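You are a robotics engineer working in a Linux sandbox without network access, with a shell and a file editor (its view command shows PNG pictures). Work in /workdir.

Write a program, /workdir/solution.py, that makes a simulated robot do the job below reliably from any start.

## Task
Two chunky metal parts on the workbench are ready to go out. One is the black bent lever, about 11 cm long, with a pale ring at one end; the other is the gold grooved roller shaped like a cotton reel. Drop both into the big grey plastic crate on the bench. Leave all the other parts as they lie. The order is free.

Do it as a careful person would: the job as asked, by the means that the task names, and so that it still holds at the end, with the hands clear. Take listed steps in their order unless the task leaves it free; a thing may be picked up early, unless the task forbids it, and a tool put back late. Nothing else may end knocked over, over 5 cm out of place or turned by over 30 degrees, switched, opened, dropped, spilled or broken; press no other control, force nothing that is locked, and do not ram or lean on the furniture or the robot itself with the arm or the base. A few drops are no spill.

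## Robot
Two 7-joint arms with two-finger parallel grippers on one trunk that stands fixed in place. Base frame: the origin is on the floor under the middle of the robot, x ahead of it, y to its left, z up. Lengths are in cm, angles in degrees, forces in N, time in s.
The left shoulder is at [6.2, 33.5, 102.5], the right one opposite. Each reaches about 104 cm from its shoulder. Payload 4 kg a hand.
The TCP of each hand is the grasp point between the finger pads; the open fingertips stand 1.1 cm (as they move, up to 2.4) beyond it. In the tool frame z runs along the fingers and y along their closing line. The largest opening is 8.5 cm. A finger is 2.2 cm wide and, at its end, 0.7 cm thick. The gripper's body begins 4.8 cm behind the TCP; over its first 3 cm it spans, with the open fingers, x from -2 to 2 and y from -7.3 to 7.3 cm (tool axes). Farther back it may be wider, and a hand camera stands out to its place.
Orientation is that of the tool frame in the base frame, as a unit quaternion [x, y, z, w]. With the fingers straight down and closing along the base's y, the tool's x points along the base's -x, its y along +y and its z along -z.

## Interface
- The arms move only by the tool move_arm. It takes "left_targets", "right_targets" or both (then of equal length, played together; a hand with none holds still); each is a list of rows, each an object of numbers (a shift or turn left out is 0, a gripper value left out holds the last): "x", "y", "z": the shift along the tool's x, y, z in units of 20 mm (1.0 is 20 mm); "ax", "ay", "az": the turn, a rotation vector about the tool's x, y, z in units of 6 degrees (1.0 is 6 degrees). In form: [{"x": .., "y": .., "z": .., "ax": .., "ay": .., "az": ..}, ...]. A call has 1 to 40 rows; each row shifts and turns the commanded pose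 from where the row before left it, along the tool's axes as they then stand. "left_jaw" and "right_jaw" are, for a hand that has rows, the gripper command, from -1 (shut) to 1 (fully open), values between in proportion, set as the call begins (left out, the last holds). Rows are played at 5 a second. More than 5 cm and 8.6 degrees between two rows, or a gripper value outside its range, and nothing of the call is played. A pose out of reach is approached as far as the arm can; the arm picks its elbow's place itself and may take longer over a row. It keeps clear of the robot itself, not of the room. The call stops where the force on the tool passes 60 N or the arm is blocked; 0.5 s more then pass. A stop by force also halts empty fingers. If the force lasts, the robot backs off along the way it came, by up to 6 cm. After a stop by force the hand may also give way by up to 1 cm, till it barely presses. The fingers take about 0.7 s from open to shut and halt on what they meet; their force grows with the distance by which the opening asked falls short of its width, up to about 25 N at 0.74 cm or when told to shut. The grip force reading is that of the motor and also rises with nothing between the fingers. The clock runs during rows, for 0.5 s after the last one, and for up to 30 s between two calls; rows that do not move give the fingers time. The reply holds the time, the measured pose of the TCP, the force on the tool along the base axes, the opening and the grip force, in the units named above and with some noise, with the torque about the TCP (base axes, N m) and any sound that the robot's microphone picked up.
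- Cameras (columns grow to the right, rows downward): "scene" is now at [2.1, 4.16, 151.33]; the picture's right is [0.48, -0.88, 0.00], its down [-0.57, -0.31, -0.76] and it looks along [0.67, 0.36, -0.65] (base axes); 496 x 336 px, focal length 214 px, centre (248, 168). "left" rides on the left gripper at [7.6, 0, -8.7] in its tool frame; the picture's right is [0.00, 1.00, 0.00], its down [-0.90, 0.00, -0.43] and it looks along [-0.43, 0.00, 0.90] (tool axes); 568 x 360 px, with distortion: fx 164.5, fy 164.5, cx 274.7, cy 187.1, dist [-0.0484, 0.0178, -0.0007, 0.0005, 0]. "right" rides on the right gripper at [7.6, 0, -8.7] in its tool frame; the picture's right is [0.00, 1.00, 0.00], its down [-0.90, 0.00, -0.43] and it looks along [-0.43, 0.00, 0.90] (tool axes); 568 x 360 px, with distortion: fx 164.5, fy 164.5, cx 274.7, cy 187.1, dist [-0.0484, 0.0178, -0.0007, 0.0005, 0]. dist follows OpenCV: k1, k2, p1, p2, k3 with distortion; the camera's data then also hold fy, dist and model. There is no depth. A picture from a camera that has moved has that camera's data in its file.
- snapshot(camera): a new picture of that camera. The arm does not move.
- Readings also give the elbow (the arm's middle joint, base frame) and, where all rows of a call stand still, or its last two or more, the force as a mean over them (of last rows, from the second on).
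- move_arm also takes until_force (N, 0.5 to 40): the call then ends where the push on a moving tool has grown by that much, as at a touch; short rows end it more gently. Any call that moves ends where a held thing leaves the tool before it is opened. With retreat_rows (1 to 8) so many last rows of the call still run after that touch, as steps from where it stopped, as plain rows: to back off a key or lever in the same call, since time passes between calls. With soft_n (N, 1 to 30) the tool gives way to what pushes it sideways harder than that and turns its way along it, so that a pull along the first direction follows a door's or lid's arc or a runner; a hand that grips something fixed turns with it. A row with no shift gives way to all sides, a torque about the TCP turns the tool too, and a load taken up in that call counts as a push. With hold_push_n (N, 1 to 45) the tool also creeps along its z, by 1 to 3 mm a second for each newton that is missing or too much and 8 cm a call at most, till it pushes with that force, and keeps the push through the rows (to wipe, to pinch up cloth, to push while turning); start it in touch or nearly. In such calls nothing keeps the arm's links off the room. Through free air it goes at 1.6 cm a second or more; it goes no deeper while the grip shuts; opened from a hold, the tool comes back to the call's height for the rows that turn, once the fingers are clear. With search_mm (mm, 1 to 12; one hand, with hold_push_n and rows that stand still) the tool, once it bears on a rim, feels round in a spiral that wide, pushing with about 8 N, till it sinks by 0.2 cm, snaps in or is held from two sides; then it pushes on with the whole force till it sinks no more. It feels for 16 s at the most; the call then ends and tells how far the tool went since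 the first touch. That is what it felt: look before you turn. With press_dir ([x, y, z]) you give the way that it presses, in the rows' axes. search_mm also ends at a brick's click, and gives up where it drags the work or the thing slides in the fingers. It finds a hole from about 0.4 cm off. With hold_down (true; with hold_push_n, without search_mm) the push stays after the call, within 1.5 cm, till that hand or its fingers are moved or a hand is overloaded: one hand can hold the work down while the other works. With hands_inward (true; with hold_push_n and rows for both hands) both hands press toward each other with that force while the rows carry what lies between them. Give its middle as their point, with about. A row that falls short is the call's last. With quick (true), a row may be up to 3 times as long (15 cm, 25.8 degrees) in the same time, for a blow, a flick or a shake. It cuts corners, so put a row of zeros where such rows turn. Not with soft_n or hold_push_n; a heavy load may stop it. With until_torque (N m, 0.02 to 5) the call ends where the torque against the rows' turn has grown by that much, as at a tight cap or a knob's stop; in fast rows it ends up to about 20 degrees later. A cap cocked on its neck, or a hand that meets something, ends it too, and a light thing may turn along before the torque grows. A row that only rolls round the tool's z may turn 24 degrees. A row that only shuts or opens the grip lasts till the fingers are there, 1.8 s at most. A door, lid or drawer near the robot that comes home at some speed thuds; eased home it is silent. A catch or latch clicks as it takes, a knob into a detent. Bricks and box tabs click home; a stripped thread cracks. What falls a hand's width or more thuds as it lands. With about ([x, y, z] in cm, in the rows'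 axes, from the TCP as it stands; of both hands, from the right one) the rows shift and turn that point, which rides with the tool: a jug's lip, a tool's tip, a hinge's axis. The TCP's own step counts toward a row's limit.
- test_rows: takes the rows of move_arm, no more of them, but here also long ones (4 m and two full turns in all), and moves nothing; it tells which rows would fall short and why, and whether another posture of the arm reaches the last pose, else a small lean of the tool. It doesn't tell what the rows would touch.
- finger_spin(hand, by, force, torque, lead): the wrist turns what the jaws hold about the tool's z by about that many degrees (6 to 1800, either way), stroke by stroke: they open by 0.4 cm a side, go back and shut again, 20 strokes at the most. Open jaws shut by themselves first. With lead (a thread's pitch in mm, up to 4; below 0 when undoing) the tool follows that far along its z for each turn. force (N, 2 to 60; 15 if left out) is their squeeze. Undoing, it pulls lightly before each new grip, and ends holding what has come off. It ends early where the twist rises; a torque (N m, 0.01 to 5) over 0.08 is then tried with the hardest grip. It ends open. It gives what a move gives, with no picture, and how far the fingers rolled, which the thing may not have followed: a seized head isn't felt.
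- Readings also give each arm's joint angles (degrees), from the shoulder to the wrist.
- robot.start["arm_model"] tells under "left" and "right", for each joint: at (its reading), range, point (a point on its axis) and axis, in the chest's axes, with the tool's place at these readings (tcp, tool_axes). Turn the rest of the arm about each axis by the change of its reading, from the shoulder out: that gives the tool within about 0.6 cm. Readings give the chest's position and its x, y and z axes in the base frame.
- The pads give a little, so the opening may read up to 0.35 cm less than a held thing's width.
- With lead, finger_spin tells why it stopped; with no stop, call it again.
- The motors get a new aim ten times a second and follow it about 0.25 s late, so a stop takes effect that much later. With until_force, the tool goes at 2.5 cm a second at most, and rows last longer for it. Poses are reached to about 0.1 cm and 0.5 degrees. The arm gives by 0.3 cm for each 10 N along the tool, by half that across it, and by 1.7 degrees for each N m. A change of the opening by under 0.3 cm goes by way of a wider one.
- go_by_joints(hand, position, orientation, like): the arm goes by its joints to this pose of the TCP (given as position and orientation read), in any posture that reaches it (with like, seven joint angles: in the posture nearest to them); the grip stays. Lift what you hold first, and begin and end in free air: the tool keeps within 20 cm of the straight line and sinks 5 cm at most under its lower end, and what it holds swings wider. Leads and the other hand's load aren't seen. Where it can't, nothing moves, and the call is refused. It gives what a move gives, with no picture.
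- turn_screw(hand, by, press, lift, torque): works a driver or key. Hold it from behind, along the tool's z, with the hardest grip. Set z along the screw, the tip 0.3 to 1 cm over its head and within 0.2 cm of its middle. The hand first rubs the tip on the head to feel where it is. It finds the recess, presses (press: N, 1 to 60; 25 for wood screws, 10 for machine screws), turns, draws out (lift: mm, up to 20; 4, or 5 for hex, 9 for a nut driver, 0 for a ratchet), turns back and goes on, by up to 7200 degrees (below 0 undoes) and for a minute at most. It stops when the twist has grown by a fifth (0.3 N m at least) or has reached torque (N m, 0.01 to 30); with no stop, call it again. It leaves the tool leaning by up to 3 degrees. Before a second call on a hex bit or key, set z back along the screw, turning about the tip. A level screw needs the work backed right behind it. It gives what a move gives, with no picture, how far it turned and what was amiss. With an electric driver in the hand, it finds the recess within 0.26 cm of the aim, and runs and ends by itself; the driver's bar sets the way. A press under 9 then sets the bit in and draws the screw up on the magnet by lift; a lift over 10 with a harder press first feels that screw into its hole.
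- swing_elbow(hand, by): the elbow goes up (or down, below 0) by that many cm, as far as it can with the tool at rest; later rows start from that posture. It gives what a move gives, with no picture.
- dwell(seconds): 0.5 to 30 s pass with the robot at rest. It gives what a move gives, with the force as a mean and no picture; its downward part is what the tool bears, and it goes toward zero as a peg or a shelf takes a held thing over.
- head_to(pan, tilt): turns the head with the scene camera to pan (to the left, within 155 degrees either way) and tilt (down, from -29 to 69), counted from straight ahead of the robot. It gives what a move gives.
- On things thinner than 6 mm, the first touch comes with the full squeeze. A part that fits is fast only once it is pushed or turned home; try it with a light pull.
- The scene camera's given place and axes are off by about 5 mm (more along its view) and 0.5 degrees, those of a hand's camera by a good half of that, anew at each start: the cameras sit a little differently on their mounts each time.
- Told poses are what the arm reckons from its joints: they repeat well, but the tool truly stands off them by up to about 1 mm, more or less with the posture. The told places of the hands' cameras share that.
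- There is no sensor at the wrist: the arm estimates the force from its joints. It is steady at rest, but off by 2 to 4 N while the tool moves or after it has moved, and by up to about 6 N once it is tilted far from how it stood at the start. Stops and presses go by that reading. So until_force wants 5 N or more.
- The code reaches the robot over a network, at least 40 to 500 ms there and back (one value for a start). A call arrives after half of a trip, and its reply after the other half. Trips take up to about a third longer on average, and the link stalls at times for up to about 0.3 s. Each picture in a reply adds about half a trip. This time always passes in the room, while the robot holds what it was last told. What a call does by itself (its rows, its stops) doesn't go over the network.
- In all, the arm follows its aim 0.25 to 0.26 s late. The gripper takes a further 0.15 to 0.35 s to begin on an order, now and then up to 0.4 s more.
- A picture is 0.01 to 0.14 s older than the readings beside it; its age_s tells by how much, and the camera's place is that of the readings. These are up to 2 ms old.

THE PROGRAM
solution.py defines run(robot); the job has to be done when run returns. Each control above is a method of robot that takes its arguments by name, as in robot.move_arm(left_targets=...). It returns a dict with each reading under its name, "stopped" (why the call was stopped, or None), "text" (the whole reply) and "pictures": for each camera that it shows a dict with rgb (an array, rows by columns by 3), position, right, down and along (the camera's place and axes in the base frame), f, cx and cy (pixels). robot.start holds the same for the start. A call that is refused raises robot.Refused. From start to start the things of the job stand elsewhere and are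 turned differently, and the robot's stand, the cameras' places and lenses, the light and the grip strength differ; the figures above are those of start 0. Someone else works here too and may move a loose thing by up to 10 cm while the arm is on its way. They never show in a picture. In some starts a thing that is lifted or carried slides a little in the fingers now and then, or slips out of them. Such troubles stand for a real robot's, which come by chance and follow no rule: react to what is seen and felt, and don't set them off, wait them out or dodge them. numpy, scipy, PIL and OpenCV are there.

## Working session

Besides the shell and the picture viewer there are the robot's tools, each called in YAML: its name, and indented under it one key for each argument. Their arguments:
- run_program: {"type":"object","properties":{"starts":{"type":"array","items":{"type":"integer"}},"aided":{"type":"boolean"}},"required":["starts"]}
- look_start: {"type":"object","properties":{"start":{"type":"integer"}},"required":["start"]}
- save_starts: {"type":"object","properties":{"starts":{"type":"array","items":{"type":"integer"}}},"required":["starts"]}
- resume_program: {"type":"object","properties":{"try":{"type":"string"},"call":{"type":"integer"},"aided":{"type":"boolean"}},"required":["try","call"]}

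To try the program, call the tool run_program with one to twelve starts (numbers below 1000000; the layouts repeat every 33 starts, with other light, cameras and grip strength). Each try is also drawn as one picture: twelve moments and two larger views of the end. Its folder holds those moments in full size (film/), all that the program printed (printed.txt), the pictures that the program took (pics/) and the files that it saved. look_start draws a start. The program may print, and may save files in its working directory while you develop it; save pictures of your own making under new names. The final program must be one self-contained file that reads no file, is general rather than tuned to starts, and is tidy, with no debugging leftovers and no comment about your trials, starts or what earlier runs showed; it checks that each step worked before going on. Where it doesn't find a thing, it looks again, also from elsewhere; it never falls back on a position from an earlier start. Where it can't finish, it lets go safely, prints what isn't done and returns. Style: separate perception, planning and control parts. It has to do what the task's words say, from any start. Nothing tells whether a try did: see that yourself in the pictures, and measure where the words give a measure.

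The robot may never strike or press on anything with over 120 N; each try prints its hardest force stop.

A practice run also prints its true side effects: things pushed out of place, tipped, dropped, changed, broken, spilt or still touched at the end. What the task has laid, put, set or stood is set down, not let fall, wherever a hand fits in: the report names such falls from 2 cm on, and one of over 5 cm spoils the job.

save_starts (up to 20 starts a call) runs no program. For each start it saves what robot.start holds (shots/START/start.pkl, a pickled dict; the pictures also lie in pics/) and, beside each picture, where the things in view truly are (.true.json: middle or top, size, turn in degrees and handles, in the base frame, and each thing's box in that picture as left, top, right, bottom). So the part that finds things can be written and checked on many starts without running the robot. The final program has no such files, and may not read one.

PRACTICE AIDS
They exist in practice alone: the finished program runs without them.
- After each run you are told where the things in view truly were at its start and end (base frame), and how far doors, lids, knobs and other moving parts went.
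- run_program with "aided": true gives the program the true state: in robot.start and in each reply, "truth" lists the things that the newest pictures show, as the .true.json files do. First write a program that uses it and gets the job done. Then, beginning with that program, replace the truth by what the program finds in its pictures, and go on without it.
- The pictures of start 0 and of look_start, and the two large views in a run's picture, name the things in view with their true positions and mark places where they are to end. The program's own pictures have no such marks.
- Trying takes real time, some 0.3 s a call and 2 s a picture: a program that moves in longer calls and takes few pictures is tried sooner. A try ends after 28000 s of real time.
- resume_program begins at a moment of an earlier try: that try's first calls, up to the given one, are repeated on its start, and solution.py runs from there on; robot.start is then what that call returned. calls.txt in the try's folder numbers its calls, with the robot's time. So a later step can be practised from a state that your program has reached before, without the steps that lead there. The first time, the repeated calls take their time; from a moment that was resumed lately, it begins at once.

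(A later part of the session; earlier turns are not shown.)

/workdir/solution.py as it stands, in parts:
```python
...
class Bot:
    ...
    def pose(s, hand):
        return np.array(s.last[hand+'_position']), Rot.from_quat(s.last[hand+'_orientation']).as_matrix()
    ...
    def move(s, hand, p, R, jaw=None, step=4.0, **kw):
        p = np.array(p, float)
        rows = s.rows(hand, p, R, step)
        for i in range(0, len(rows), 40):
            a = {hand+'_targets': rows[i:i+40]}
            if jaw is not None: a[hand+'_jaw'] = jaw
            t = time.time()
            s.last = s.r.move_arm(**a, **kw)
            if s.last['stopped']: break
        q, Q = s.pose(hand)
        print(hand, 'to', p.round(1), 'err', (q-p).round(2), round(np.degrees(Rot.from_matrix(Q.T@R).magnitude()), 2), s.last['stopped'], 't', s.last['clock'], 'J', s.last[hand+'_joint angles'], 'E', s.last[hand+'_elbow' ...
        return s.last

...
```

run_program:
  starts: [4]
  aided: true

```text
start 4: the program ran to its end; ended at 138 s after 72 calls; force stops 0; side effects: none; picture: runs/005_start4/film.png
truly, at the start (base frame, cm): bell crank lever middle [82.1, -2.1, 91.1], turned -90.0 degrees; spares box top [59.0, 29.0, 90.4], turned -90.0 degrees; grooved roller middle [69.0, -15.5, 91.0], turned 112.0 degrees; grey tote middle [59.0, 29.0, 99.0], turned -90.0 degrees
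truly, at the end (base frame, cm): bell crank lever middle [52.4, -18.5, 91.1], turned -77.0 degrees; spares box top [59.0, 29.0, 90.4], turned -90.0 degrees; grooved roller middle [61.7, -16.4, 91.0], turned 113.0 degrees; ribbed rubber bush middle [76.8, -12.7, 90.8], turned -43.0 degrees; ribbed rubber bush middle [76.9, -15.0, 90.8], turned -90.0 degrees; star washer middle [76.9, -17.2, 90.0], turned -63.0 degrees; star washer middle [77.2, -18.7, 90.0], turned -57.0 degrees; grey tote middle [59.0, 29.0, 99.0], turned -90.0 degrees; vice tommy bar middle [39.0, 75.0, 94.0], slid to 0.0 (shut -6.6, open 4.6); vice screw middle [39.3, 76.0, 94.0], turned to 0.0 degrees (shut -2700.0, open 4140.0); vice jaw middle [46.9, 76.0, 95.3], slid to 0.0 (shut -3.0, open 4.6); blue coil spring end middle [79.0, -37.5, 95.1], slid to -0.0 (shut 0.0, open 3.4); gold coil spring end middle [91.1, -1.6, 95.9], slid to -0.0 (shut 0.0, open 3.9)
truly, parts that move: vice tommy bar slides from -66 (shut) to 46 (open) mm: 0 at the start, 0 to 0 on the way, 0 at the end; vice screw turns from -2700 (shut) to 4140 (open) degrees: 0 at the start, 0 to 0 on the way, 0 at the end; vice jaw slides from -30 (shut) to 46 (open) mm: 0 at the start, 0 to 0 on the way, 0 at the end; blue coil spring end slides from 0 (shut) to 34 (open) mm: -0 at the start, -0 to -0 on the way, -0 at the end; gold coil spring end slides from 0 (shut) to 39 (open) mm: -0 at the start, -0 to -0 on the way, -0 at the end; gauge lifting lever turns from 0 (shut) to 42 (open) degrees: -0 at the start, -0 to -0 on the way, -0 at the end; silver coil spring end slides from 0 (shut) to 36 (open) mm: -0 at the start, -0 to -0 on the way, -0 at the end
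3 1.06] 0.25 stopped in row 24 (right hand): the force on the tool changed by as much as was asked; the commanded pose now lies on the row's line, as far along as the tool got t 113.0 J [55.9, 39.0, 45.0, 86.8, -29.0, 66.4, 10.3] E [21.59, -11.2, 134.9] F [0.3, 2.3, -0.9] open 8.53 0.2 [] 3.1
right to [50. -8. 94.] err [-0.08  0.06  0.01] 0.41 None t 114.5 J [56.0, 36.9, 45.5, 84.1, -27.0, 70.7, 9.1] E [20.91, -12.21, 135.8] F [0.0, 1.7, -2.2] open 6.45 0.0 [] 1.1
right to [50. -8. 90.] err [ 0.   -0.02  1.77] 0.32 stopped in row 19 (right hand): the force on the tool changed by as much as was asked; the commanded pose now lies on the row's line, as far along as the tool got t 119.1 J [55.4, 38.2, 44.3, 86.3, -27.9, 67.2, 10.0] E [21.52, -11.71, 135.31] F [-0.5, 0.9, -0.1] open 6.45 0.3 [] 2.2
right to [50. -8. 94.] err [-0.06  0.03  0.03] 0.34 None t 120.7 J [56.0, 36.4, 45.0, 84.8, -26.6, 69.6, 8.2] E [20.8, -12.38, 136.1] F [-1.0, 1.7, -1.8] open 4.24 0.0 [] 1.0
right to [50. -8. 90.] err [-0.04  0.02  2.21] 0.28 stopped in row 16 (right hand): the force on the tool changed by as much as was asked; the commanded pose now lies on the row's line, as far along as the tool got t 124.7 J [55.5, 37.5, 43.9, 86.3, -27.3, 67.1, 8.8] E [21.31, -12.01, 135.63] F [-1.2, 1.3, 0.2] open 4.24 0.2 [] 2.1
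right to [50. -8. 94.] err [ 0.   -0.05  0.  ] 0.41 None t 126.3 J [55.2, 36.5, 44.1, 84.2, -26.1, 70.2, 8.4] E [21.1, -12.6, 136.0] F [0.2, 2.0, -1.2] open 2.73 0.0 [] 0.8
right to [50. -8. 90.] err [0.02 0.02 2.37] 0.25 stopped in row 15 (right hand): the force on the tool changed by as much as was asked; the commanded pose now lies on the row's line, as far along as the tool got t 130.2 J [54.9, 37.4, 43.2, 85.8, -26.7, 67.5, 8.9] E [21.49, -12.2, 135.7] F [0.7, 0.3, -0.6] open 2.73 0.1 [] 2.6
right to [50. -8. 94.] err [0.   0.01 0.02] 0.25 None t 131.7 J [55.1, 36.2, 43.6, 84.4, -25.8, 69.7, 7.8] E [20.98, -12.7, 136.21] F [-1.2, 0.5, -1.9] open 0.0 23.6 [] 0.8
right to [50. -8. 90.] err [-0.02 -0.03  2.38] 0.28 stopped in row 15 (right hand): the force on the tool changed by as much as was asked; the commanded pose now lies on the row's line, as far along as the tool got t 135.5 J [54.7, 37.1, 42.7, 86.0, -26.3, 67.3, 8.3] E [21.5, -12.4, 135.8] F [-0.8, -0.3, 0.0] open 0.0 23.5 [] 2.0
right to [ 50.  -8. 110.] err [-0.06 -0.04  0.02] 0.65 None t 137.4 J [53.2, 30.1, 45.2, 62.8, -21.0, 94.3, 2.5] E [19.51, -16.19, 138.68] F [0.6, 0.4, -2.0] open 0.0 23.4 [] 1.8
```

```bash
cd /workdir; grep -v -e '^left_' -e '^chest' -e '^head' runs/005_start4/printed.txt | cut -c1-260 | sed -n '1,2p;10,11p;24,42p;50,60p'; python3 -c "
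from PIL import Image
import numpy as np,pickle
S=pickle.load(open('runs/005_start4/shots.pkl','rb'))
print([(s[0],[t['centre'] for t in s[3] if 'roller' in t['name']]) for s in S])
ims=[s[1]['rgb'][30:330,125:425] for s in S]
while len(ims)%6: ims.append(ims[0]*0)
Image.fromarray(np.vstack([np.hstack(ims[i:i+6]) for i in range(0,len(ims),6)])).save('pics/a.png')
"
```

```text
joints 8.4 [-43.7, -14.4, 1.4, 81.4, 0.3, 88.0, 0.5] None 4.0204551219940186
joints 16.7 [20.2, 4.9, 2.9, 73.7, -0.3, 76.6, 0.7] None 4.127697229385376
right to [ 78.9  -3.9 100.3] err [0.25 0.04 0.04] 0.54 None t 39.2 J [22.4, 67.3, 45.7, 1.3, -45.4, 92.2, -16.3] E [42.31, -18.8, 118.31] F [1.3, 1.0, -1.6] open 4.08 0.1 [] 2.4
right to [81.4 -2.8 92.8] err [-0.09  0.09  0.03] 0.33 None t 43.8 J [25.5, 70.2, 44.4, 12.0, -44.4, 81.1, -11.9] E [42.19, -16.5, 116.3] F [0.9, 0.3, -1.9] open 4.08 0.0 [] 2.3
right_orientation: [0.984, 0.044, 0.163, -0.062]
right_contact_force: [1.3, 0.3, -1.9]
right_mean force: [1.19, 0.41, -2.22]
right_moment: [-0.05, 0.16, -0.04]
right_opening: 2.39
right_grip_force: 32.4
right_joint angles: [25.5, 70.2, 44.4, 12.1, -44.4, 81.1, -11.9]
right_elbow: [42.19, -16.5, 116.3]
right joints allow a turn about the tool's z of: [160.0, -190.0]
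[{'name': 'bell crank lever', 'centre': [82.1, -1.9, 91.1], 'size': [3.6, 10.6, 2.8], 'yaw': -90.0, 'tilt': 15, 'foot_top_z': [89.2, 93.0]}, {'name': 'grooved roller', 'centre': [69.0, -15.5, 91.0], 'size': [2.7, 2.7, 2.1], 'yaw': 112.0, 'tilt': 0, 'foot_top_z
right to [81.4 -2.8 96.8] err [-0.08 -0.07 -1.65] 0.7 None t 48.6 J [22.4, 71.6, 45.8, 1.9, -46.1, 86.5, -16.4] E [43.3, -18.4, 115.3] F [-0.1, 0.9, 2.3] open 0.23 26.4 [] 1.8
[{'name': 'bell crank lever', 'centre': [81.6, -1.5, 91.1], 'size': [3.6, 10.6, 2.8], 'yaw': -73.0, 'tilt': 14, 'foot_top_z': [89.1, 93.1]}, {'name': 'grooved roller', 'centre': [69.0, -15.5, 91.0], 'size': [2.7, 2.7, 2.1], 'yaw': 112.0, 'tilt': 0, 'foot_top_z
right to [ 66.4  -2.8 117.8] err [ 0.01  0.1  -0.33] 0.66 None t 52.1 J [36.4, 44.7, 46.4, 22.3, -36.5, 98.7, -13.3] E [30.49, -15.8, 132.09] F [1.1, 1.8, -2.6] open 0.23 26.9 [] 2.5
[{'name': 'bell crank lever', 'centre': [66.5, -1.3, 113.3], 'size': [3.6, 10.6, 2.8], 'yaw': -69.0, 'tilt': 13, 'foot_top_z': [111.5, 115.2]}, {'name': 'grooved roller', 'centre': [69.0, -15.5, 91.0], 'size': [2.7, 2.7, 2.1], 'yaw': 112.0, 'tilt': 0, 'foot_to
right to [ 52.  -20.   97.9] err [-0.08  0.09 -0.12] 0.31 None t 55.5 J [59.0, 19.6, 57.3, 108.8, -30.0, 43.5, 11.6] E [14.19, -20.88, 141.9] F [1.5, 1.4, -0.8] open 0.21 26.4 [] 2.6
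right to [ 52.  -20.   92.9] err [0.07 0.06 2.3 ] 0.42 stopped in row 2 (right hand): the force on the tool changed by as much as was asked; the commanded pose now lies on the row's line, as far along as the tool got t 57.8 J [55.5, 21.6, 53.6, 111.2, -33.8, 3
right to [ 52.  -20.   97.9] err [ 0.02  0.04 -0.05] 0.23 None t 60.9 J [58.6, 19.6, 56.6, 108.3, -28.9, 43.8, 10.7] E [14.3, -20.93, 141.92] F [1.5, 0.6, -0.1] open 5.12 0.0 [] 0.7
[{'name': 'bell crank lever', 'centre': [52.4, -18.5, 91.1], 'size': [3.6, 10.6, 2.8], 'yaw': -77.0, 'tilt': 15, 'foot_top_z': [89.1, 93.0]}, {'name': 'grooved roller', 'centre': [69.0, -15.5, 91.0], 'size': [2.7, 2.7, 2.1], 'yaw': 112.0, 'tilt': 0, 'foot_top_
right to [ 53.9 -19.5  95.9] err [-0.04 -0.09  0.06] 0.17 None t 63.1 J [43.7, 34.9, 47.6, 84.5, -26.3, 72.3, 22.0] E [24.21, -16.59, 136.69] F [-1.0, 0.2, -1.3] open 8.53 0.2 [] 1.1
right to [ 52.  -20.   97.9] err [ 0.03 -0.01  0.05] 0.29 None t 88.8 J [45.4, 31.2, 48.5, 86.4, -24.3, 73.3, 20.8] E [22.11, -17.72, 138.19] F [-0.9, 0.4, -0.7] open 8.53 0.1 [] 2.5
right to [ 69.  -15.5  99. ] err [0.   0.14 0.03] 0.5 None t 91.0 J [25.8, 55.8, 42.1, 32.4, -34.1, 98.1, 11.9] E [37.9, -18.41, 125.78] F [1.0, 0.5, -1.8] open 8.53 0.1 [] 1.4
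right to [ 69.  -15.5  93. ] err [-0.08 -0.15 -0.06] 0.37 None t 92.8 J [27.9, 57.0, 41.1, 42.6, -33.4, 88.8, 14.4] E [37.7, -16.99, 125.11] F [2.2, 0.4, -0.4] open 8.53 0.0 [] 1.0
right to [ 69.  -15.5  91.6] err [ 0.    0.13 -0.03] 0.26 None t 94.4 J [28.6, 57.2, 40.8, 44.9, -33.5, 86.0, 14.8] E [37.59, -16.6, 124.9] F [1.3, 0.5, -1.0] open 8.53 0.0 [] 0.7
right to [ 69.  -15.5  92.8] err [ 0.06 -0.06  0.16] 0.17 None t 96.0 J [28.4, 57.2, 42.6, 42.6, -34.6, 88.9, 14.7] E [37.69, -16.69, 124.9] F [-0.2, 1.7, -0.4] open 8.53 0.1 [] 0.8
right to [ 69.  -15.5 101. ] err [0.   0.01 0.03] 0.3 None t 99.5 J [24.1, 56.0, 41.3, 27.3, -33.9, 102.1, 9.8] E [38.31, -19.3, 125.7] F [-0.8, 1.0, -1.0] open 0.0 26.5 [] 1.1
[{'name': 'bell crank lever', 'centre': [52.4, -18.5, 91.1], 'size': [3.6, 10.6, 2.8], 'yaw': -77.0, 'tilt': 15, 'foot_top_z': [89.1, 93.0]}, {'name': 'grooved roller', 'centre': [61.7, -16.4, 91.0], 'size': [2.7, 2.7, 2.1], 'yaw': 113.0, 'tilt': 0, 'foot_top_
right to [ 69.  -15.5  92.9] err [-0.04  0.04  0.  ] 0.35 None t 101.6 J [28.6, 57.0, 42.5, 43.2, -34.5, 88.4, 15.2] E [37.5, -16.6, 124.99] F [-0.5, -0.6, 0.0] open 0.0 26.1 [] 1.0
right to [ 69.  -15.5 101. ] err [-0.02 -0.04 -0.05] 0.27 None t 104.9 J [24.2, 55.9, 41.3, 27.6, -33.9, 101.8, 10.3] E [38.29, -19.31, 125.69] F [-1.1, 0.6, -1.7] open 5.12 0.1 [] 0.8
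right to [50. -8. 94.] err [0.04 0.09 0.11] 0.36 None t 107.2 J [56.7, 37.0, 46.7, 84.5, -27.8, 70.3, 9.3] E [20.69, -11.89, 135.81] F [-0.1, 0.8, -1.8] open 8.53 0.0 [] 1.4
right to [50. -8. 90.] err [0.07 0.13 1.06] 0.25 stopped in row 24 (right hand): the force on the tool changed by as much as was asked; the commanded pose now lies on the row's line, as far along as the tool got t 113.0 J [55.9, 39.0, 45.0, 86.8, -29.0, 66.4, 
[('lever', [[69.0, -15.5, 91.0]]), ('lever', [[69.0, -15.5, 91.0]]), ('lever', [[69.0, -15.5, 91.0]]), ('lever', [[69.0, -15.5, 91.0]]), ('lever', [[69.0, -15.5, 91.0]]), ('lever', [[69.0, -15.5, 91.0]]), ('lever', [[69.0, -15.5, 91.0]]), ('pre', [[69.0, -15.5, 91.0]]), ('at', [[69.0, -15.5, 91.0]]), ('held', [[69.0, -15.5, 91.0]]), ('held', [[69.0, -15.5, 91.0]]), ('held', [[69.0, -15.5, 91.0]]), ('held', [[69.0, -15.5, 91.0]]), ('lever2', [[69.0, -15.5, 91.0]]), ('lever2', [[69.0, -15.5, 91.0]]), ('lever2', [[69.0, -15.5, 91.0]]), ('lever2', [[69.0, -15.5, 91.0]]), ('lever2', [[69.0, -15.5, 91.0]]), ('lever2', [[69.0, -15.5, 91.0]]), ('lever2', [[69.0, -15.5, 91.0]]), ('lever2', [[69.0, -15.5, 91.0]]), ('roller', [[69.0, -15.5, 91.0]]), ('roller', [[61.7, -16.4, 91.0]]), ('roller', [[61.7, -16.4, 91.0]]), ('held', [[61.7, -16.4, 91.0]])]
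```

View /workdir/pics/a.png

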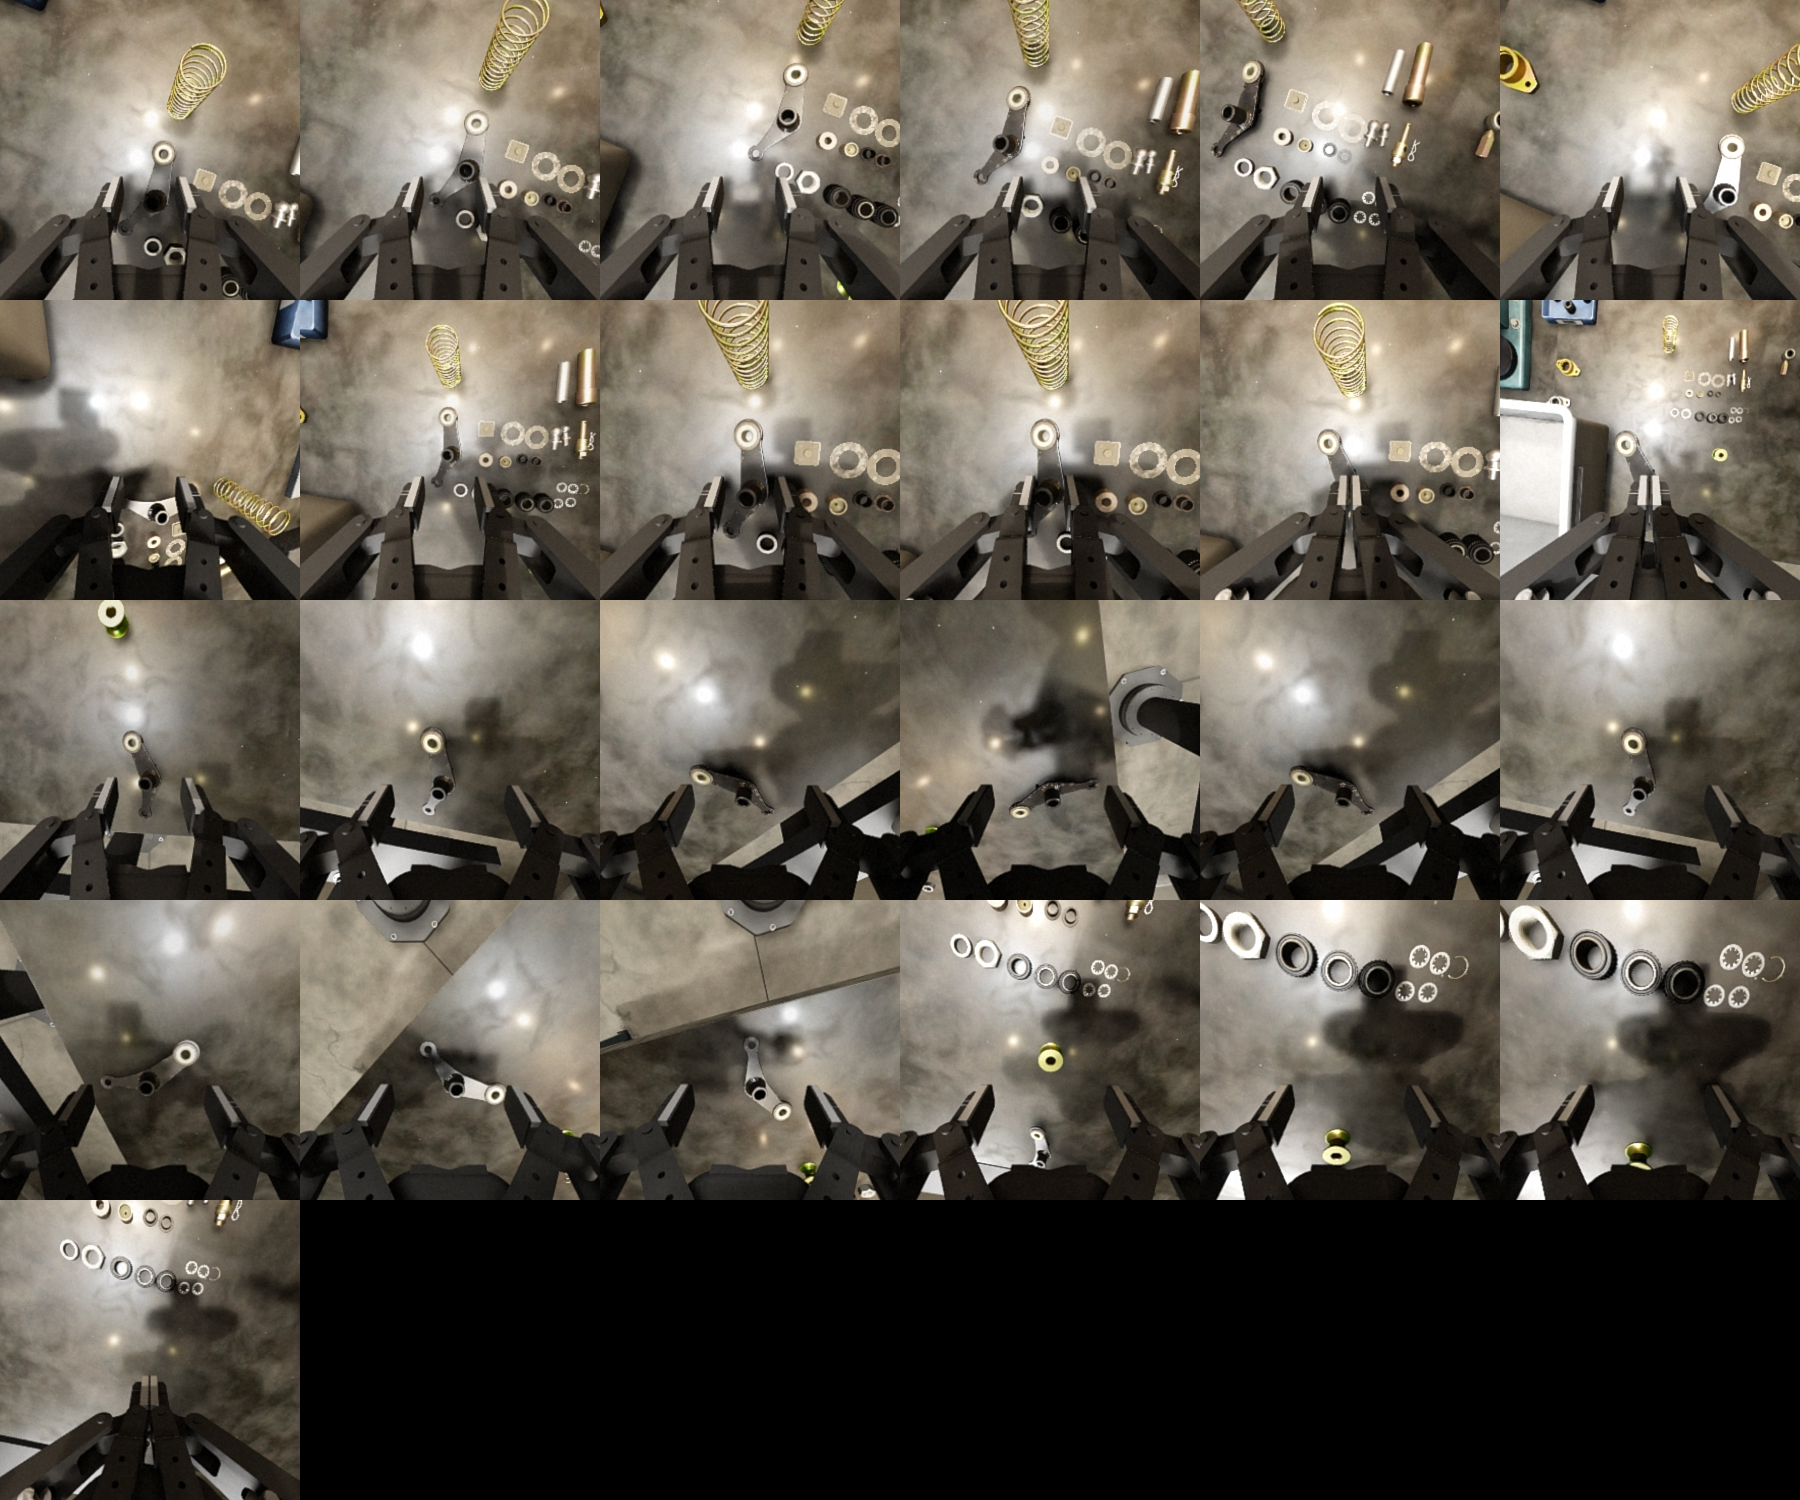

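```bash
cd /workdir; cat > dev/cam.py <<'EOF'
import numpy as np, cv2
def project(pic, P):
    P=np.asarray(P,float); d=P-pic['position']
    z=d@pic['along']; x=d@pic['right']/z; y=d@pic['down']/z
    k1,k2,p1,p2,k3=pic.get('dist',np.zeros(5)); r=x*x+y*y; g=1+r*(k1+r*(k2+r*k3))
    u=x*g+2*p1*x*y+p2*(r+2*x*x); v=y*g+p1*(r+2*y*y)+2*p2*x*y
    return np.stack([pic['cx']+pic['f']*u, pic['cy']+pic.get('fy',pic['f'])*v],-1)
def ortho(pic,c,z,hx,hy,res):
    xs=c[0]+hx-np.arange(int(2*hx/res))*res; ys=c[1]+hy-np.arange(int(2*hy/res))*res
    X,Y=np.meshgrid(xs,ys,indexing='ij')
    uv=project(pic,np.stack([X,Y,X*0+z],-1)).astype(np.float32)-0.5
    return cv2.remap(pic['rgb'],uv[...,0],uv[...,1],cv2.INTER_CUBIC)
EOF
python3 -c "
import sys; sys.path.insert(0,'dev')
from cam import *
from PIL import Image
import pickle
S=pickle.load(open('runs/005_start4/shots.pkl','rb'))
ims=[]
for i in [0,1,2,3,4,5]:
    o=ortho(S[i][1],[82.1,-2.1],91.0,6,3,0.02).copy()
    print(np.round(S[i][1]['position']-[82.1,-2.1,90],2))
    for a in range(0,600,50):
        for b in range(0,300,50): cv2.circle(o,(b,a),1,(255,0,0),-1)
    cv2.circle(o,(150,300),3,(0,255,0),-1)
    ims.append(o)
Image.fromarray(np.hstack(ims)).save('pics/a.png')
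ims=[cv2.resize(S[i][1]['rgb'][v-65:v+65,u-65:u+65],None,fx=3.4,fy=3.4,interpolation=cv2.INTER_CUBIC) for i,u,v in [(9,275,205),(10,275,205),(15,260,215),(16,275,220)]]
Image.fromarray(np.hstack(ims)).save('pics/b.png')
"
```

```text
[ 3.06  1.29 16.43]
[-0.08  1.28 16.25]
[-5.12  1.2  16.25]
[-1.000e-02 -4.660e+00  1.617e+01]
[ -0.14 -11.73  16.29]
[-0.03  7.14 16.24]
```

View /workdir/pics/a.png

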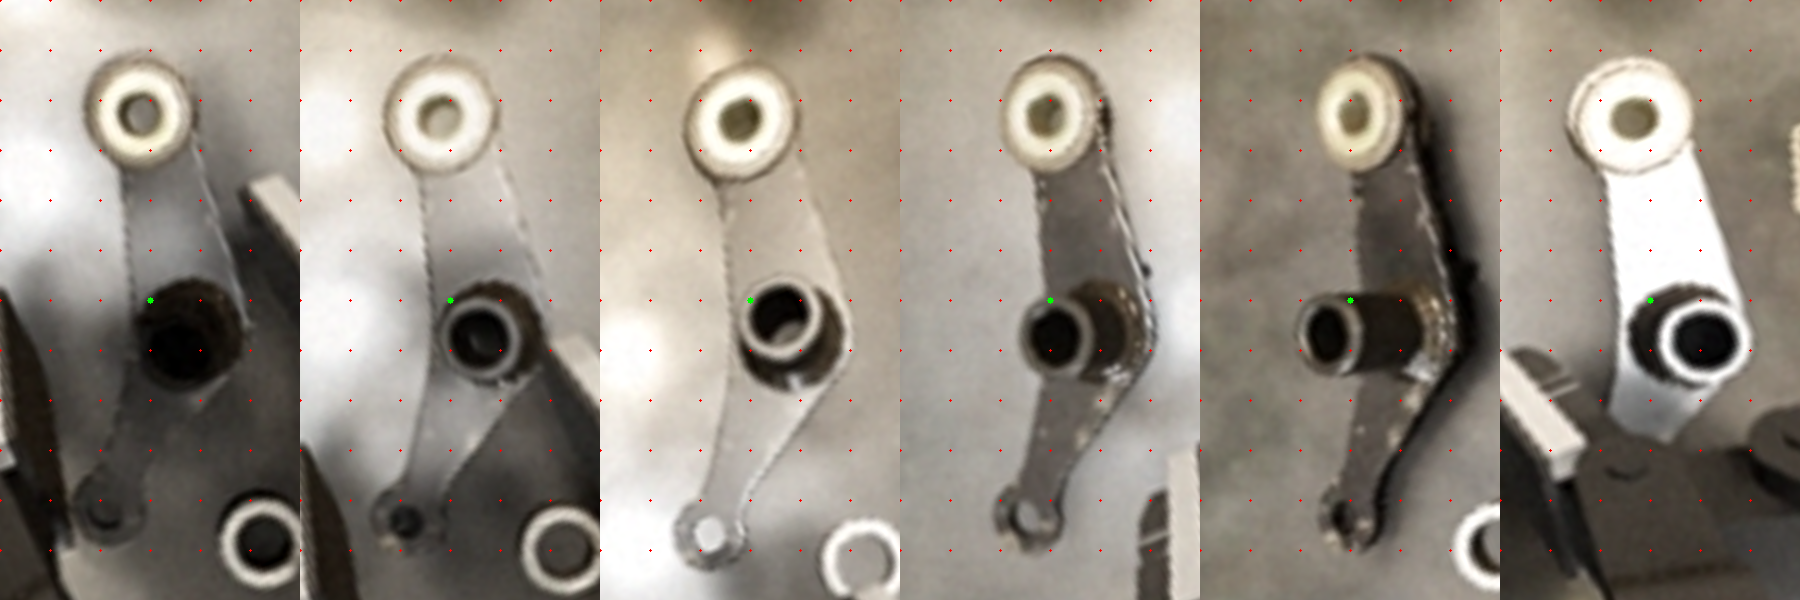

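View /workdir/pics/b.png

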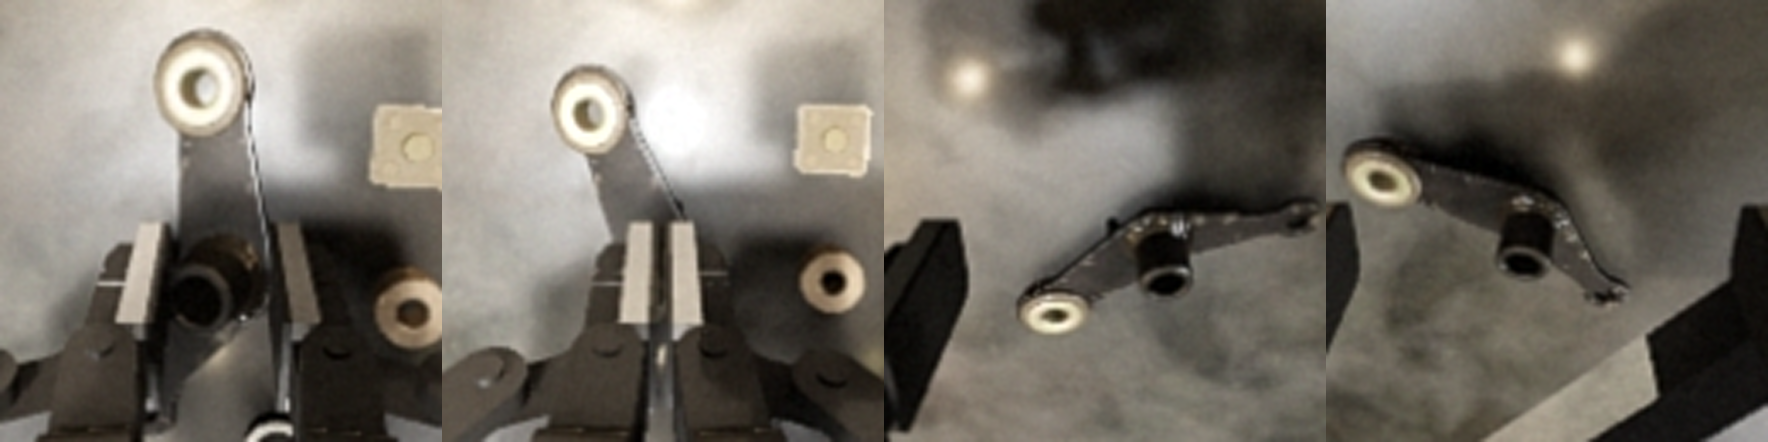

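```bash
cd /workdir; cat > dev/aided1.py <<'EOF'
import pickle
from dataclasses import dataclass, replace
import numpy as np, cv2
from scipy.spatial import cKDTree
from scipy.spatial.transform import Rotation

UP = np.array([0.0, 0.0, 1.0])
SHOULDER = {"left": np.array([6.2, 33.5, 102.5]), "right": np.array([6.2, -33.5, 102.5])}
UPPER_ARM, FOREARM, HAND = 42.1, 31.4, 31.0
FULL_OPENING = 8.5
TIP, PAD_WIDTH = 2.37, 2.2
CAMERA_IN_TOOL = np.array([7.6, 0.0, -8.7])

def unit(deg):
    a = np.radians(deg); return np.array([np.cos(a), np.sin(a), 0.0])
def wrap(d): return (d + 180.0) % 360.0 - 180.0
def bearing(origin, point): return np.degrees(np.arctan2(point[1]-origin[1], point[0]-origin[0]))

@dataclass(frozen=True)
class Pose:
    position: np.ndarray
    heading: float
    lean: float
    @property
    def axes(self):
        c, s = np.cos(np.radians(self.lean)), np.sin(np.radians(self.lean))
        a = unit(self.heading)
        return np.column_stack([a*c + UP*s, unit(self.heading-90), a*s - UP*c])
    @property
    def wrist(self): return self.position - HAND*self.axes[:, 2]
    def shifted(self, by): return replace(self, position=self.position+by)
    def drawn_back(self, by): return self.shifted(-by*self.axes[:, 2])

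def high_elbow(side, wrist):
    line = wrist - SHOULDER[side]; span = np.linalg.norm(line)
    if not 30 < span < 72.3: return None
    line /= span
    along = (UPPER_ARM**2 - FOREARM**2 + span**2)/(2*span)
    across = UP - line*line[2]
    return SHOULDER[side] + along*line + np.sqrt(UPPER_ARM**2-along**2)*across/np.linalg.norm(across)

def reachable(side, pose):
    e = high_elbow(side, pose.wrist)
    return e is not None and (pose.wrist-e)@pose.axes[:, 2]/FOREARM > np.cos(np.radians(110))

def arm_clearance(side, pose, tree):
    w = pose.wrist; e = high_elbow(side, w)
    pts = np.vstack([np.linspace(SHOULDER[side], e, 15)[5:], np.linspace(e, w, 12), np.linspace(w, pose.drawn_back(11).position, 8), [pose.position+pose.axes@CAMERA_IN_TOOL]])
    return tree.query(pts)[0].min() - 4.7

def crate_points(c, yaw):
    a, b = unit(yaw), unit(yaw+90); out = []
    for z in np.arange(0, 18.1, 1.5):
        l, w = 18.5+1.5*z/18, 13.5+1.5*z/18
        for t in np.linspace(-1, 1, 30):
            out += [c+a*l*t+b*w*s+UP*z for s in (-1, 1)] + [c+a*l*s+b*w*t+UP*z for s in (-1, 1)]
    return np.array(out)

def grasp_pose(point, floor, heading, lean):
    t = np.radians(max(lean, 1e-3)); h = point[2]-floor
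    mid = (-h*np.tan(t) + min(h/np.tan(t), PAD_WIDTH/np.cos(t)-h*np.tan(t)))/2
    corner = point - UP*h - unit(heading)*mid
    p = Pose(corner, heading, lean)
    return p.shifted(p.axes@[PAD_WIDTH/2, 0, -TIP])

def hover(side, pose, z):
    p = pose.drawn_back((z-pose.position[2])/np.cos(np.radians(pose.lean)))
    while not reachable(side, p) and p.lean < 75: p = replace(p, lean=p.lean+2)
    return p

class Arm:
    def __init__(s, bot, side): s.bot, s.side = bot, side
    def get(s, k): return s.bot.last[s.side+'_'+k]
    def follow(s, poses, opening=None, step=4.0, **kw):
        p = np.array(s.get('position')); R = Rotation.from_quat(s.get('orientation')).as_matrix()
        here = Pose(p, np.degrees(np.arctan2(R[1, 1], R[0, 1]))+90, np.degrees(np.arcsin(R[2, 0])))
        rows = []
        for goal in poses:
            b0, b1 = bearing(SHOULDER[s.side], here.position), bearing(SHOULDER[s.side], goal.position)
            turn = b1-b0 + wrap(goal.heading-b1)-wrap(here.heading-b0)
            n = int(np.ceil(max(np.linalg.norm(goal.position-here.position)/step, np.hypot(turn, goal.lean-here.lean)/6, 1e-3)))
            for t in np.arange(1, n+1)/n:
                q = Pose(here.position+t*(goal.position-here.position), here.heading+t*turn, here.lean+t*(goal.lean-here.lean))
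                v = [*(R.T@(q.position-p)/2), *(Rotation.from_matrix(R.T@q.axes).as_rotvec(degrees=True)/6)]
                rows.append(dict(zip(('x', 'y', 'z', 'ax', 'ay', 'az'), map(float, v)))); p, R = q.position, q.axes
            here = goal
        if opening is not None: kw[s.side+'_jaw'] = 2*opening/FULL_OPENING-1
        for i in range(0, len(rows), 40):
            s.bot.last = s.bot.r.move_arm(**{s.side+'_targets': rows[i:i+40]}, **kw)
            if s.bot.last['stopped']: break
        e = high_elbow(s.side, goal.wrist)
        s.bot.log(s.side, goal.position.round(1), round(goal.heading), goal.lean, 'err', (s.get('position')-goal.position).round(2), 't', s.bot.last['clock'], 'J3', s.get('joint angles')[2], 'dE', None if e is None else (s.get('elbow')-e).round(1), 'open', s.get('opening'), s.bot.last['stopped'], [ (k, v) for k, v in s.bot.last.items() if 'sound' in k or 'hear' in k])
    def grip(s, opening):
        s.bot.last = s.bot.r.move_arm(**{s.side+'_targets': [{}], s.side+'_jaw': 2*opening/FULL_OPENING-1})
        s.bot.log('grip', s.get('opening'), s.get('grip_force'), s.get('contact_force'))

class Bot:
    def __init__(s, r): s.r = r; s.last = r.start; s.shots = []; s.T = {}; s.f = open('log.txt', 'w')
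    def log(s, *a): print(*a, file=s.f, flush=True)
    def snap(s, cam, tag):
        r = s.r.snapshot(camera=cam)
        s.T.update({t['name']: t for t in r['truth']})
        s.shots.append(dict(tag=tag, cam=cam, pic=r['pictures'][cam], last={k: v for k, v in s.last.items() if k not in ('pictures', 'truth')}, truth=r['truth']))

def park_pose(side):
    h = 50 if side == 'left' else -50
    return Pose(SHOULDER[side]+unit(h)*38+UP*26, h, 25)

def run(robot):
    b = Bot(robot)
    try: work(b, robot)
    finally: pickle.dump(b.shots, open('shots.pkl', 'wb'))

def work(b, robot):
    b.T = {t['name']: t for t in robot.start['truth']}
    arms = {k: Arm(b, k) for k in SHOULDER}
    for side, a in arms.items():
        p = np.array(a.get('position'))
        if p[2] < 122: a.follow([Pose(p+UP*(124-p[2]), 180, 0)])
        p = park_pose(side)
        b.last = robot.go_by_joints(hand=side, position=list(p.position), orientation=list(Rotation.from_matrix(p.axes).as_quat()), like=[-50, -5, 0, 70, 0, 90, 0])
        b.log(b.last[side+'_joint angles'])
    pan = robot.start['head pan, tilt'][0]
    robot.head_to(pan=pan, tilt=45); b.snap('scene', 'scene')
    lever = np.array(b.T['bell crank lever']['centre'])
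    a = arms['right']; spot = lever+[-3, -5, 0]; h = bearing(SHOULDER['right'], spot)
    for lean in range(30, 70, 2):
        p = Pose(np.array([spot[0], spot[1], 122.0])-unit(h)*6, h, lean); p = p.shifted(-p.axes@CAMERA_IN_TOOL)
        if reachable('right', p.shifted(unit(h))): break
    a.follow([p.shifted(-unit(h)*15+UP*8), p.shifted(-unit(h)*6)]); b.snap('right', 'survey')
    a.follow([p]); b.snap('right', 'survey')
    a.follow([p.shifted(unit(h-90)*6)]); b.snap('right', 'survey')
    a.follow([hover('right', p, 118)])
    busy = 'right'
    for k, name in enumerate(('bell crank lever', 'grooved roller')):
        for attempt in range(4):
            t = b.T[name]; c = np.array(t['centre']); crate = np.array(b.T['grey tote']['centre'])-UP*9; cy = b.T['grey tote']['yaw']
            if abs((c-crate)@unit(cy)) < 19 and abs((c-crate)@unit(cy+90)) < 14: break
            if t['tilt'] > 20: print('odd pose', t); break
            tree = cKDTree(crate_points(crate, cy))
            if k == 0: point = c+unit(t['yaw']+90)*-0.6+unit(t['yaw'])*0.8; heads = [t['yaw']+90-8, t['yaw']-90-8]
            else: point = c+UP*0.3; heads = range(-180, 180, 10)
            best = None
            for side in arms:
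                for h in heads:
                    dh = wrap(h-bearing(SHOULDER[side], c))
                    if abs(dh) > 100: continue
                    for lean in range(0, 60, 2):
                        g = grasp_pose(point, 90.1, h, lean); look = g.drawn_back(5).shifted(UP*1.5)
                        if not (reachable(side, g) and reachable(side, look)): continue
                        cl = arm_clearance(side, g, tree)
                        cost = abs(lean-10)/20+abs(dh)/90+max(0, 5-cl)**2/4
                        if best is None or cost < best[0]: best = (cost, side, g, look, cl)
            _, side, g, look, cl = best; a = arms[side]
            b.log('PLAN', name, side, g, cl)
            if side != busy: arms[busy].follow([park_pose(busy)]); busy = side
            a.follow([hover(side, look, 116)], opening=4.4); b.snap(side, f'hover{k}')
            a.follow([look]); b.snap(side, f'look{k}')
            moved = lambda: np.linalg.norm(np.array(b.T[name]['centre'])-c) > 0.5
            if not moved():
                a.follow([g.shifted(UP*1.5), g.shifted(-UP*0.8)], until_force=6, step=0.4)
                z = a.get('position')[2]+0.2
                a.follow([g.shifted(UP*(z-g.position[2]))]); b.snap(side, f'at{k}')
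            if moved():
                print('moved', name, b.shots[-1]['tag'], c, b.T[name]['centre'], b.T[name]['yaw']); a.follow([look, hover(side, look, 116)]); continue
            a.grip(0); w = [a.get('opening')]
            a.follow([g.shifted(UP*2), look], step=1.5); b.snap(side, f'lift{k}'); w.append(a.get('opening')); b.log(b.T[name])
            best = None
            for u in np.arange(-10, 11, 2.0):
                for v in (-3, 0, 3):
                    q = crate+unit(cy)*u+unit(cy+90)*v+UP*1.5
                    if k and np.linalg.norm(q-b.T['bell crank lever']['centre']) < 8: continue
                    for dh in range(-60, 61, 15):
                        for lean in range(0, 40, 5):
                            r = grasp_pose(q, 90.7, bearing(SHOULDER[side], q)+dh, lean)
                            if not (reachable(side, r) and reachable(side, r.drawn_back(10))): continue
                            cl = arm_clearance(side, r, tree)
                            cost = abs(lean-g.lean)/20+abs(dh)/90+max(0, 5-cl)**2/2
                            if best is None or cost < best[0]: best = (cost, r, cl)
            _, r, cl = best; b.log('PUT', r, cl)
            if w[-1] > 0.8:
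                a.follow([hover(side, look, 118), hover(side, r, 118)]); w.append(a.get('opening'))
            b.snap(side, f'over{k}'); b.log(b.T[name])
            if w[-1] > 0.8 and not b.last['stopped']:
                a.follow([r.drawn_back(10), r.shifted(UP*3)]); w.append(a.get('opening')); b.snap(side, f'low{k}'); b.log(b.T[name])
                a.follow([r], until_force=6); w.append(a.get('opening'))
                a.grip(5); a.follow([r.drawn_back(10)]); b.snap(side, f'left{k}')
                a.follow([hover(side, r, 118)]); b.snap(side, f'done{k}')
            else:
                print('lost', b.last['stopped'], a.get('position'))
                b.last = robot.dwell(seconds=1.5)
                a.follow([hover(side, look, 118)], opening=8.5); b.snap(side, f'lost{k}'); print(b.T[name])
            print(name, side, round(g.heading), g.lean, r.lean, w)
EOF
cp dev/aided1.py solution.py
```

```text
(no output)
```

run_program:
  starts: [1,4,8,16]
  aided: true

```text
start 1: the program ran to its end; ended at 88 s after 51 calls; force stops 0; side effects: none; picture: runs/006_start1/film.png
truly, at the start (base frame, cm): bell crank lever middle [77.1, -7.1, 91.1], turned -90.0 degrees; spares box top [54.0, 24.0, 90.4], turned -90.0 degrees; grooved roller middle [94.9, -22.4, 91.0], turned 105.0 degrees; grey tote middle [54.0, 24.0, 99.0], turned -90.0 degrees
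truly, at the end (base frame, cm): bell crank lever middle [53.7, 26.9, 91.5], turned -38.0 degrees; spares box top [54.0, 24.0, 90.4], turned -90.0 degrees; grooved roller middle [57.1, 18.0, 91.4], turned 127.0 degrees; grey tote middle [54.0, 24.0, 99.0], turned -90.0 degrees; vice tommy bar middle [34.0, 70.0, 94.0], slid to 0.0 (shut -6.6, open 4.6); vice screw middle [34.3, 71.0, 94.0], turned to 0.0 degrees (shut -2700.0, open 4140.0); vice jaw middle [41.9, 71.0, 95.3], slid to 0.0 (shut -3.0, open 4.6); press ram middle [79.9, 32.0, 112.5], slid to -0.0 (shut 0.0, open 6.8); spacer ring middle [72.1, -9.5, 90.3], turned -90.0 degrees; steel mounting plate middle [50.0, 51.0, 90.4], turned -90.0 degrees
truly, parts that move: vice tommy bar slides from -66 (shut) to 46 (open) mm: 0 at the start, 0 to 0 on the way, 0 at the end; vice screw turns from -2700 (shut) to 4140 (open) degrees: 0 at the start, 0 to 0 on the way, 0 at the end; vice jaw slides from -30 (shut) to 46 (open) mm: 0 at the start, 0 to 0 on the way, 0 at the end; gold coil spring end slides from 0 (shut) to 39 (open) mm: -0 at the start, -0 to -0 on the way, -0 at the end; blue coil spring end slides from 0 (shut) to 34 (open) mm: -0 at the start, -0 to -0 on the way, -0 at the end; press ram slides from 0 (shut) to 68 (open) mm: -0 at the start, -0 to -0 on the way, -0 at the end; press lever turns from 0 (shut) to 150 (open) degrees: -0 at the start, -0 to -0 on the way, -0 at the end; gauge lifting lever turns from 0 (shut) to 42 (open) degrees: -0 at the start, -0 to -0 on the way, -0 at the end
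bell crank lever right -8 14 15 [2.35, 2.35, 2.35, 2.35, 2.35]
grooved roller right 10 36 30 [2.64, 2.64, 2.64, 2.64, 2.64]

start 4: the program ran to its end; ended at 132 s after 67 calls; force stops 0; side effects: none; picture: runs/006_start4/film.png
truly, at the start (base frame, cm): bell crank lever middle [82.1, -2.1, 91.1], turned -90.0 degrees; spares box top [59.0, 29.0, 90.4], turned -90.0 degrees; grooved roller middle [69.0, -15.5, 91.0], turned 112.0 degrees; grey tote middle [59.0, 29.0, 99.0], turned -90.0 degrees
truly, at the end (base frame, cm): bell crank lever middle [63.1, 21.5, 91.5], turned -72.0 degrees; spares box top [59.0, 29.0, 90.4], turned -90.0 degrees; grooved roller middle [55.9, 28.7, 91.4], turned 167.0 degrees; grey tote middle [59.0, 29.0, 99.0], turned -90.0 degrees; press ram middle [84.9, 37.0, 112.5], slid to -0.0 (shut 0.0, open 6.8); vice tommy bar middle [39.0, 75.0, 94.0], slid to 0.0 (shut -6.6, open 4.6); vice screw middle [39.3, 76.0, 94.0], turned to 0.0 degrees (shut -2700.0, open 4140.0); vice jaw middle [46.9, 76.0, 95.3], slid to 0.0 (shut -3.0, open 4.6); press lever middle [94.0, 30.9, 122.6], turned to -0.0 degrees (shut 0.0, open 150.0); spacer ring middle [77.1, -4.5, 90.3], turned -90.0 degrees
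truly, parts that move: vice tommy bar slides from -66 (shut) to 46 (open) mm: 0 at the start, 0 to 0 on the way, 0 at the end; vice screw turns from -2700 (shut) to 4140 (open) degrees: 0 at the start, 0 to 0 on the way, 0 at the end; vice jaw slides from -30 (shut) to 46 (open) mm: 0 at the start, 0 to 0 on the way, 0 at the end; gold coil spring end slides from 0 (shut) to 39 (open) mm: -0 at the start, -0 to -0 on the way, -0 at the end; blue coil spring end slides from 0 (shut) to 34 (open) mm: -0 at the start, -0 to -0 on the way, -0 at the end; press ram slides from 0 (shut) to 68 (open) mm: -0 at the start, -0 to -0 on the way, -0 at the end; press lever turns from 0 (shut) to 150 (open) degrees: -0 at the start, -0 to -0 on the way, -0 at the end
bell crank lever left -8 28 25 [2.31, 2.31, 2.29, 2.24, 1.56]
lost stopped in row 6 (right hand): the held thing left the tool; the commanded pose is now the measured one [67.85, -15.83, 99.06]
{'name': 'grooved roller', 'centre': [68.2, -14.6, 91.0], 'size': [2.7, 2.7, 2.1], 'yaw': 118.0, 'tilt': 0, 'foot_top_z': [90.0, 92.1]}
grooved roller right 20 10 20 [2.65, 0.0]
grooved roller right 20 10 20 [2.65, 2.65, 2.65, 2.65, 2.65]

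start 8: the program crashed; ended at 26 s after 12 calls; force stops 0; side effects: none; picture: runs/006_start8/film.png
truly, at the start (base frame, cm): bell crank lever middle [53.0, -63.1, 91.1], turned -135.0 degrees; spares box top [58.7, -24.7, 90.4], turned -135.0 degrees; grooved roller middle [53.2, -88.9, 91.0], turned -5.0 degrees
truly, at the end (base frame, cm): bell crank lever middle [53.0, -63.1, 91.1], turned -135.0 degrees; spares box top [58.7, -24.7, 90.4], turned -135.0 degrees; grooved roller middle [53.2, -88.9, 91.0], turned -5.0 degrees; ribbed rubber bush middle [43.7, -65.0, 90.8], turned -115.0 degrees; ribbed rubber bush middle [41.8, -66.8, 90.8], turned -88.0 degrees; 22 mm lock nut middle [46.0, -63.0, 90.5], turned -57.0 degrees; ribbed rubber bush middle [40.3, -68.5, 90.8], turned -135.0 degrees; nylon end cap middle [47.4, -67.9, 90.6], turned -135.0 degrees; 10 mm nylon spacer middle [49.0, -66.1, 90.5], turned -135.0 degrees; gold coil spring end middle [59.8, -69.1, 95.9], slid to -0.0 (shut 0.0, open 3.9); scuffed nylon washer middle [49.5, -70.8, 90.1], turned -135.0 degrees; square slide pad middle [52.0, -68.6, 90.4], turned -131.0 degrees; big ball stud middle [46.1, -74.3, 90.7], turned -132.0 degrees; lipped nylon washer middle [47.3, -72.8, 90.1], turned -135.0 degrees; cable clamp pin middle [43.9, -76.6, 90.6], turned -133.0 degrees; gold coil spring middle [59.8, -69.1, 92.0], turned -135.0 degrees
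truly, parts that move: blue coil spring end slides from 0 (shut) to 34 (open) mm: -0 at the start, -0 to -0 on the way, -0 at the end; silver coil spring end slides from 0 (shut) to 36 (open) mm: -0 at the start, -0 to -0 on the way, -0 at the end; gauge lifting lever turns from 0 (shut) to 42 (open) degrees: -0 at the start, -0 to -0 on the way, -0 at the end; gold coil spring end slides from 0 (shut) to 39 (open) mm: -0 at the start, -0 to -0 on the way, -0 at the end
Traceback (most recent call last):
  File "solution.py", line 111, in run
    try: work(b, robot)
         ~~~~^^^^^^^^^^
  File "solution.py", line 137, in work
    t = b.T[name]; c = np.array(t['centre']); crate = np.array(b.T['grey tote']['centre'])-UP*9; cy = b.T['grey tote']['yaw']
                                                               ~~~^^^^^^^^^^^^^
KeyError: 'grey tote'

start 16: the program ran to its end; ended at 100 s after 61 calls; force stops 0; side effects: none; picture: runs/006_start16/film.png
truly, at the start (base frame, cm): bell crank lever middle [77.1, 2.9, 91.1], turned -90.0 degrees; spares box top [54.0, 34.0, 90.4], turned -90.0 degrees; grooved roller middle [95.5, 15.7, 91.0], turned 14.0 degrees; grey tote middle [54.0, 34.0, 99.0], turned -90.0 degrees; blue coil spring end middle [74.0, -32.5, 95.1], slid to -0.0 (shut 0.0, open 3.4); blue coil spring middle [74.0, -32.5, 91.7], turned -90.0 degrees
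truly, at the end (base frame, cm): bell crank lever middle [54.4, 42.9, 91.5], turned -74.0 degrees; spares box top [54.0, 34.0, 90.4], turned -90.0 degrees; grooved roller middle [57.0, 24.0, 91.4], turned 16.0 degrees; grey tote middle [54.0, 34.0, 99.0], turned -90.0 degrees; press ram middle [79.9, 42.0, 112.5], slid to -0.0 (shut 0.0, open 6.8); gold bush housing middle [80.0, 26.5, 90.8], turned -110.0 degrees; steel mounting plate middle [50.0, 61.0, 90.4], turned -90.0 degrees
truly, parts that move: blue coil spring end slides from 0 (shut) to 34 (open) mm: -0 at the start, -0 to -0 on the way, -0 at the end; vice tommy bar slides from -66 (shut) to 46 (open) mm: 0 at the start, 0 to 0 on the way, 0 at the end; vice screw turns from -2700 (shut) to 4140 (open) degrees: 0 at the start, 0 to 0 on the way, 0 at the end; vice jaw slides from -30 (shut) to 46 (open) mm: 0 at the start, 0 to 0 on the way, 0 at the end; gold coil spring end slides from 0 (shut) to 39 (open) mm: -0 at the start, -0 to -0 on the way, -0 at the end; silver coil spring end slides from 0 (shut) to 36 (open) mm: -0 at the start, -0 to -0 on the way, -0 at the end; press ram slides from 0 (shut) to 68 (open) mm: -0 at the start, -0 to -0 on the way, -0 at the end; press lever turns from 0 (shut) to 150 (open) degrees: -0 at the start, -0 to -0 on the way, -0 at the end
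bell crank lever left -8 16 15 [2.36, 2.36, 2.36, 2.36, 2.36]
moved grooved roller at1 [95.5 15.7 91. ] [88.7, 15.6, 91.0] 17.0
grooved roller left -10 28 25 [2.64, 2.64, 2.64, 2.64, 2.64]
```

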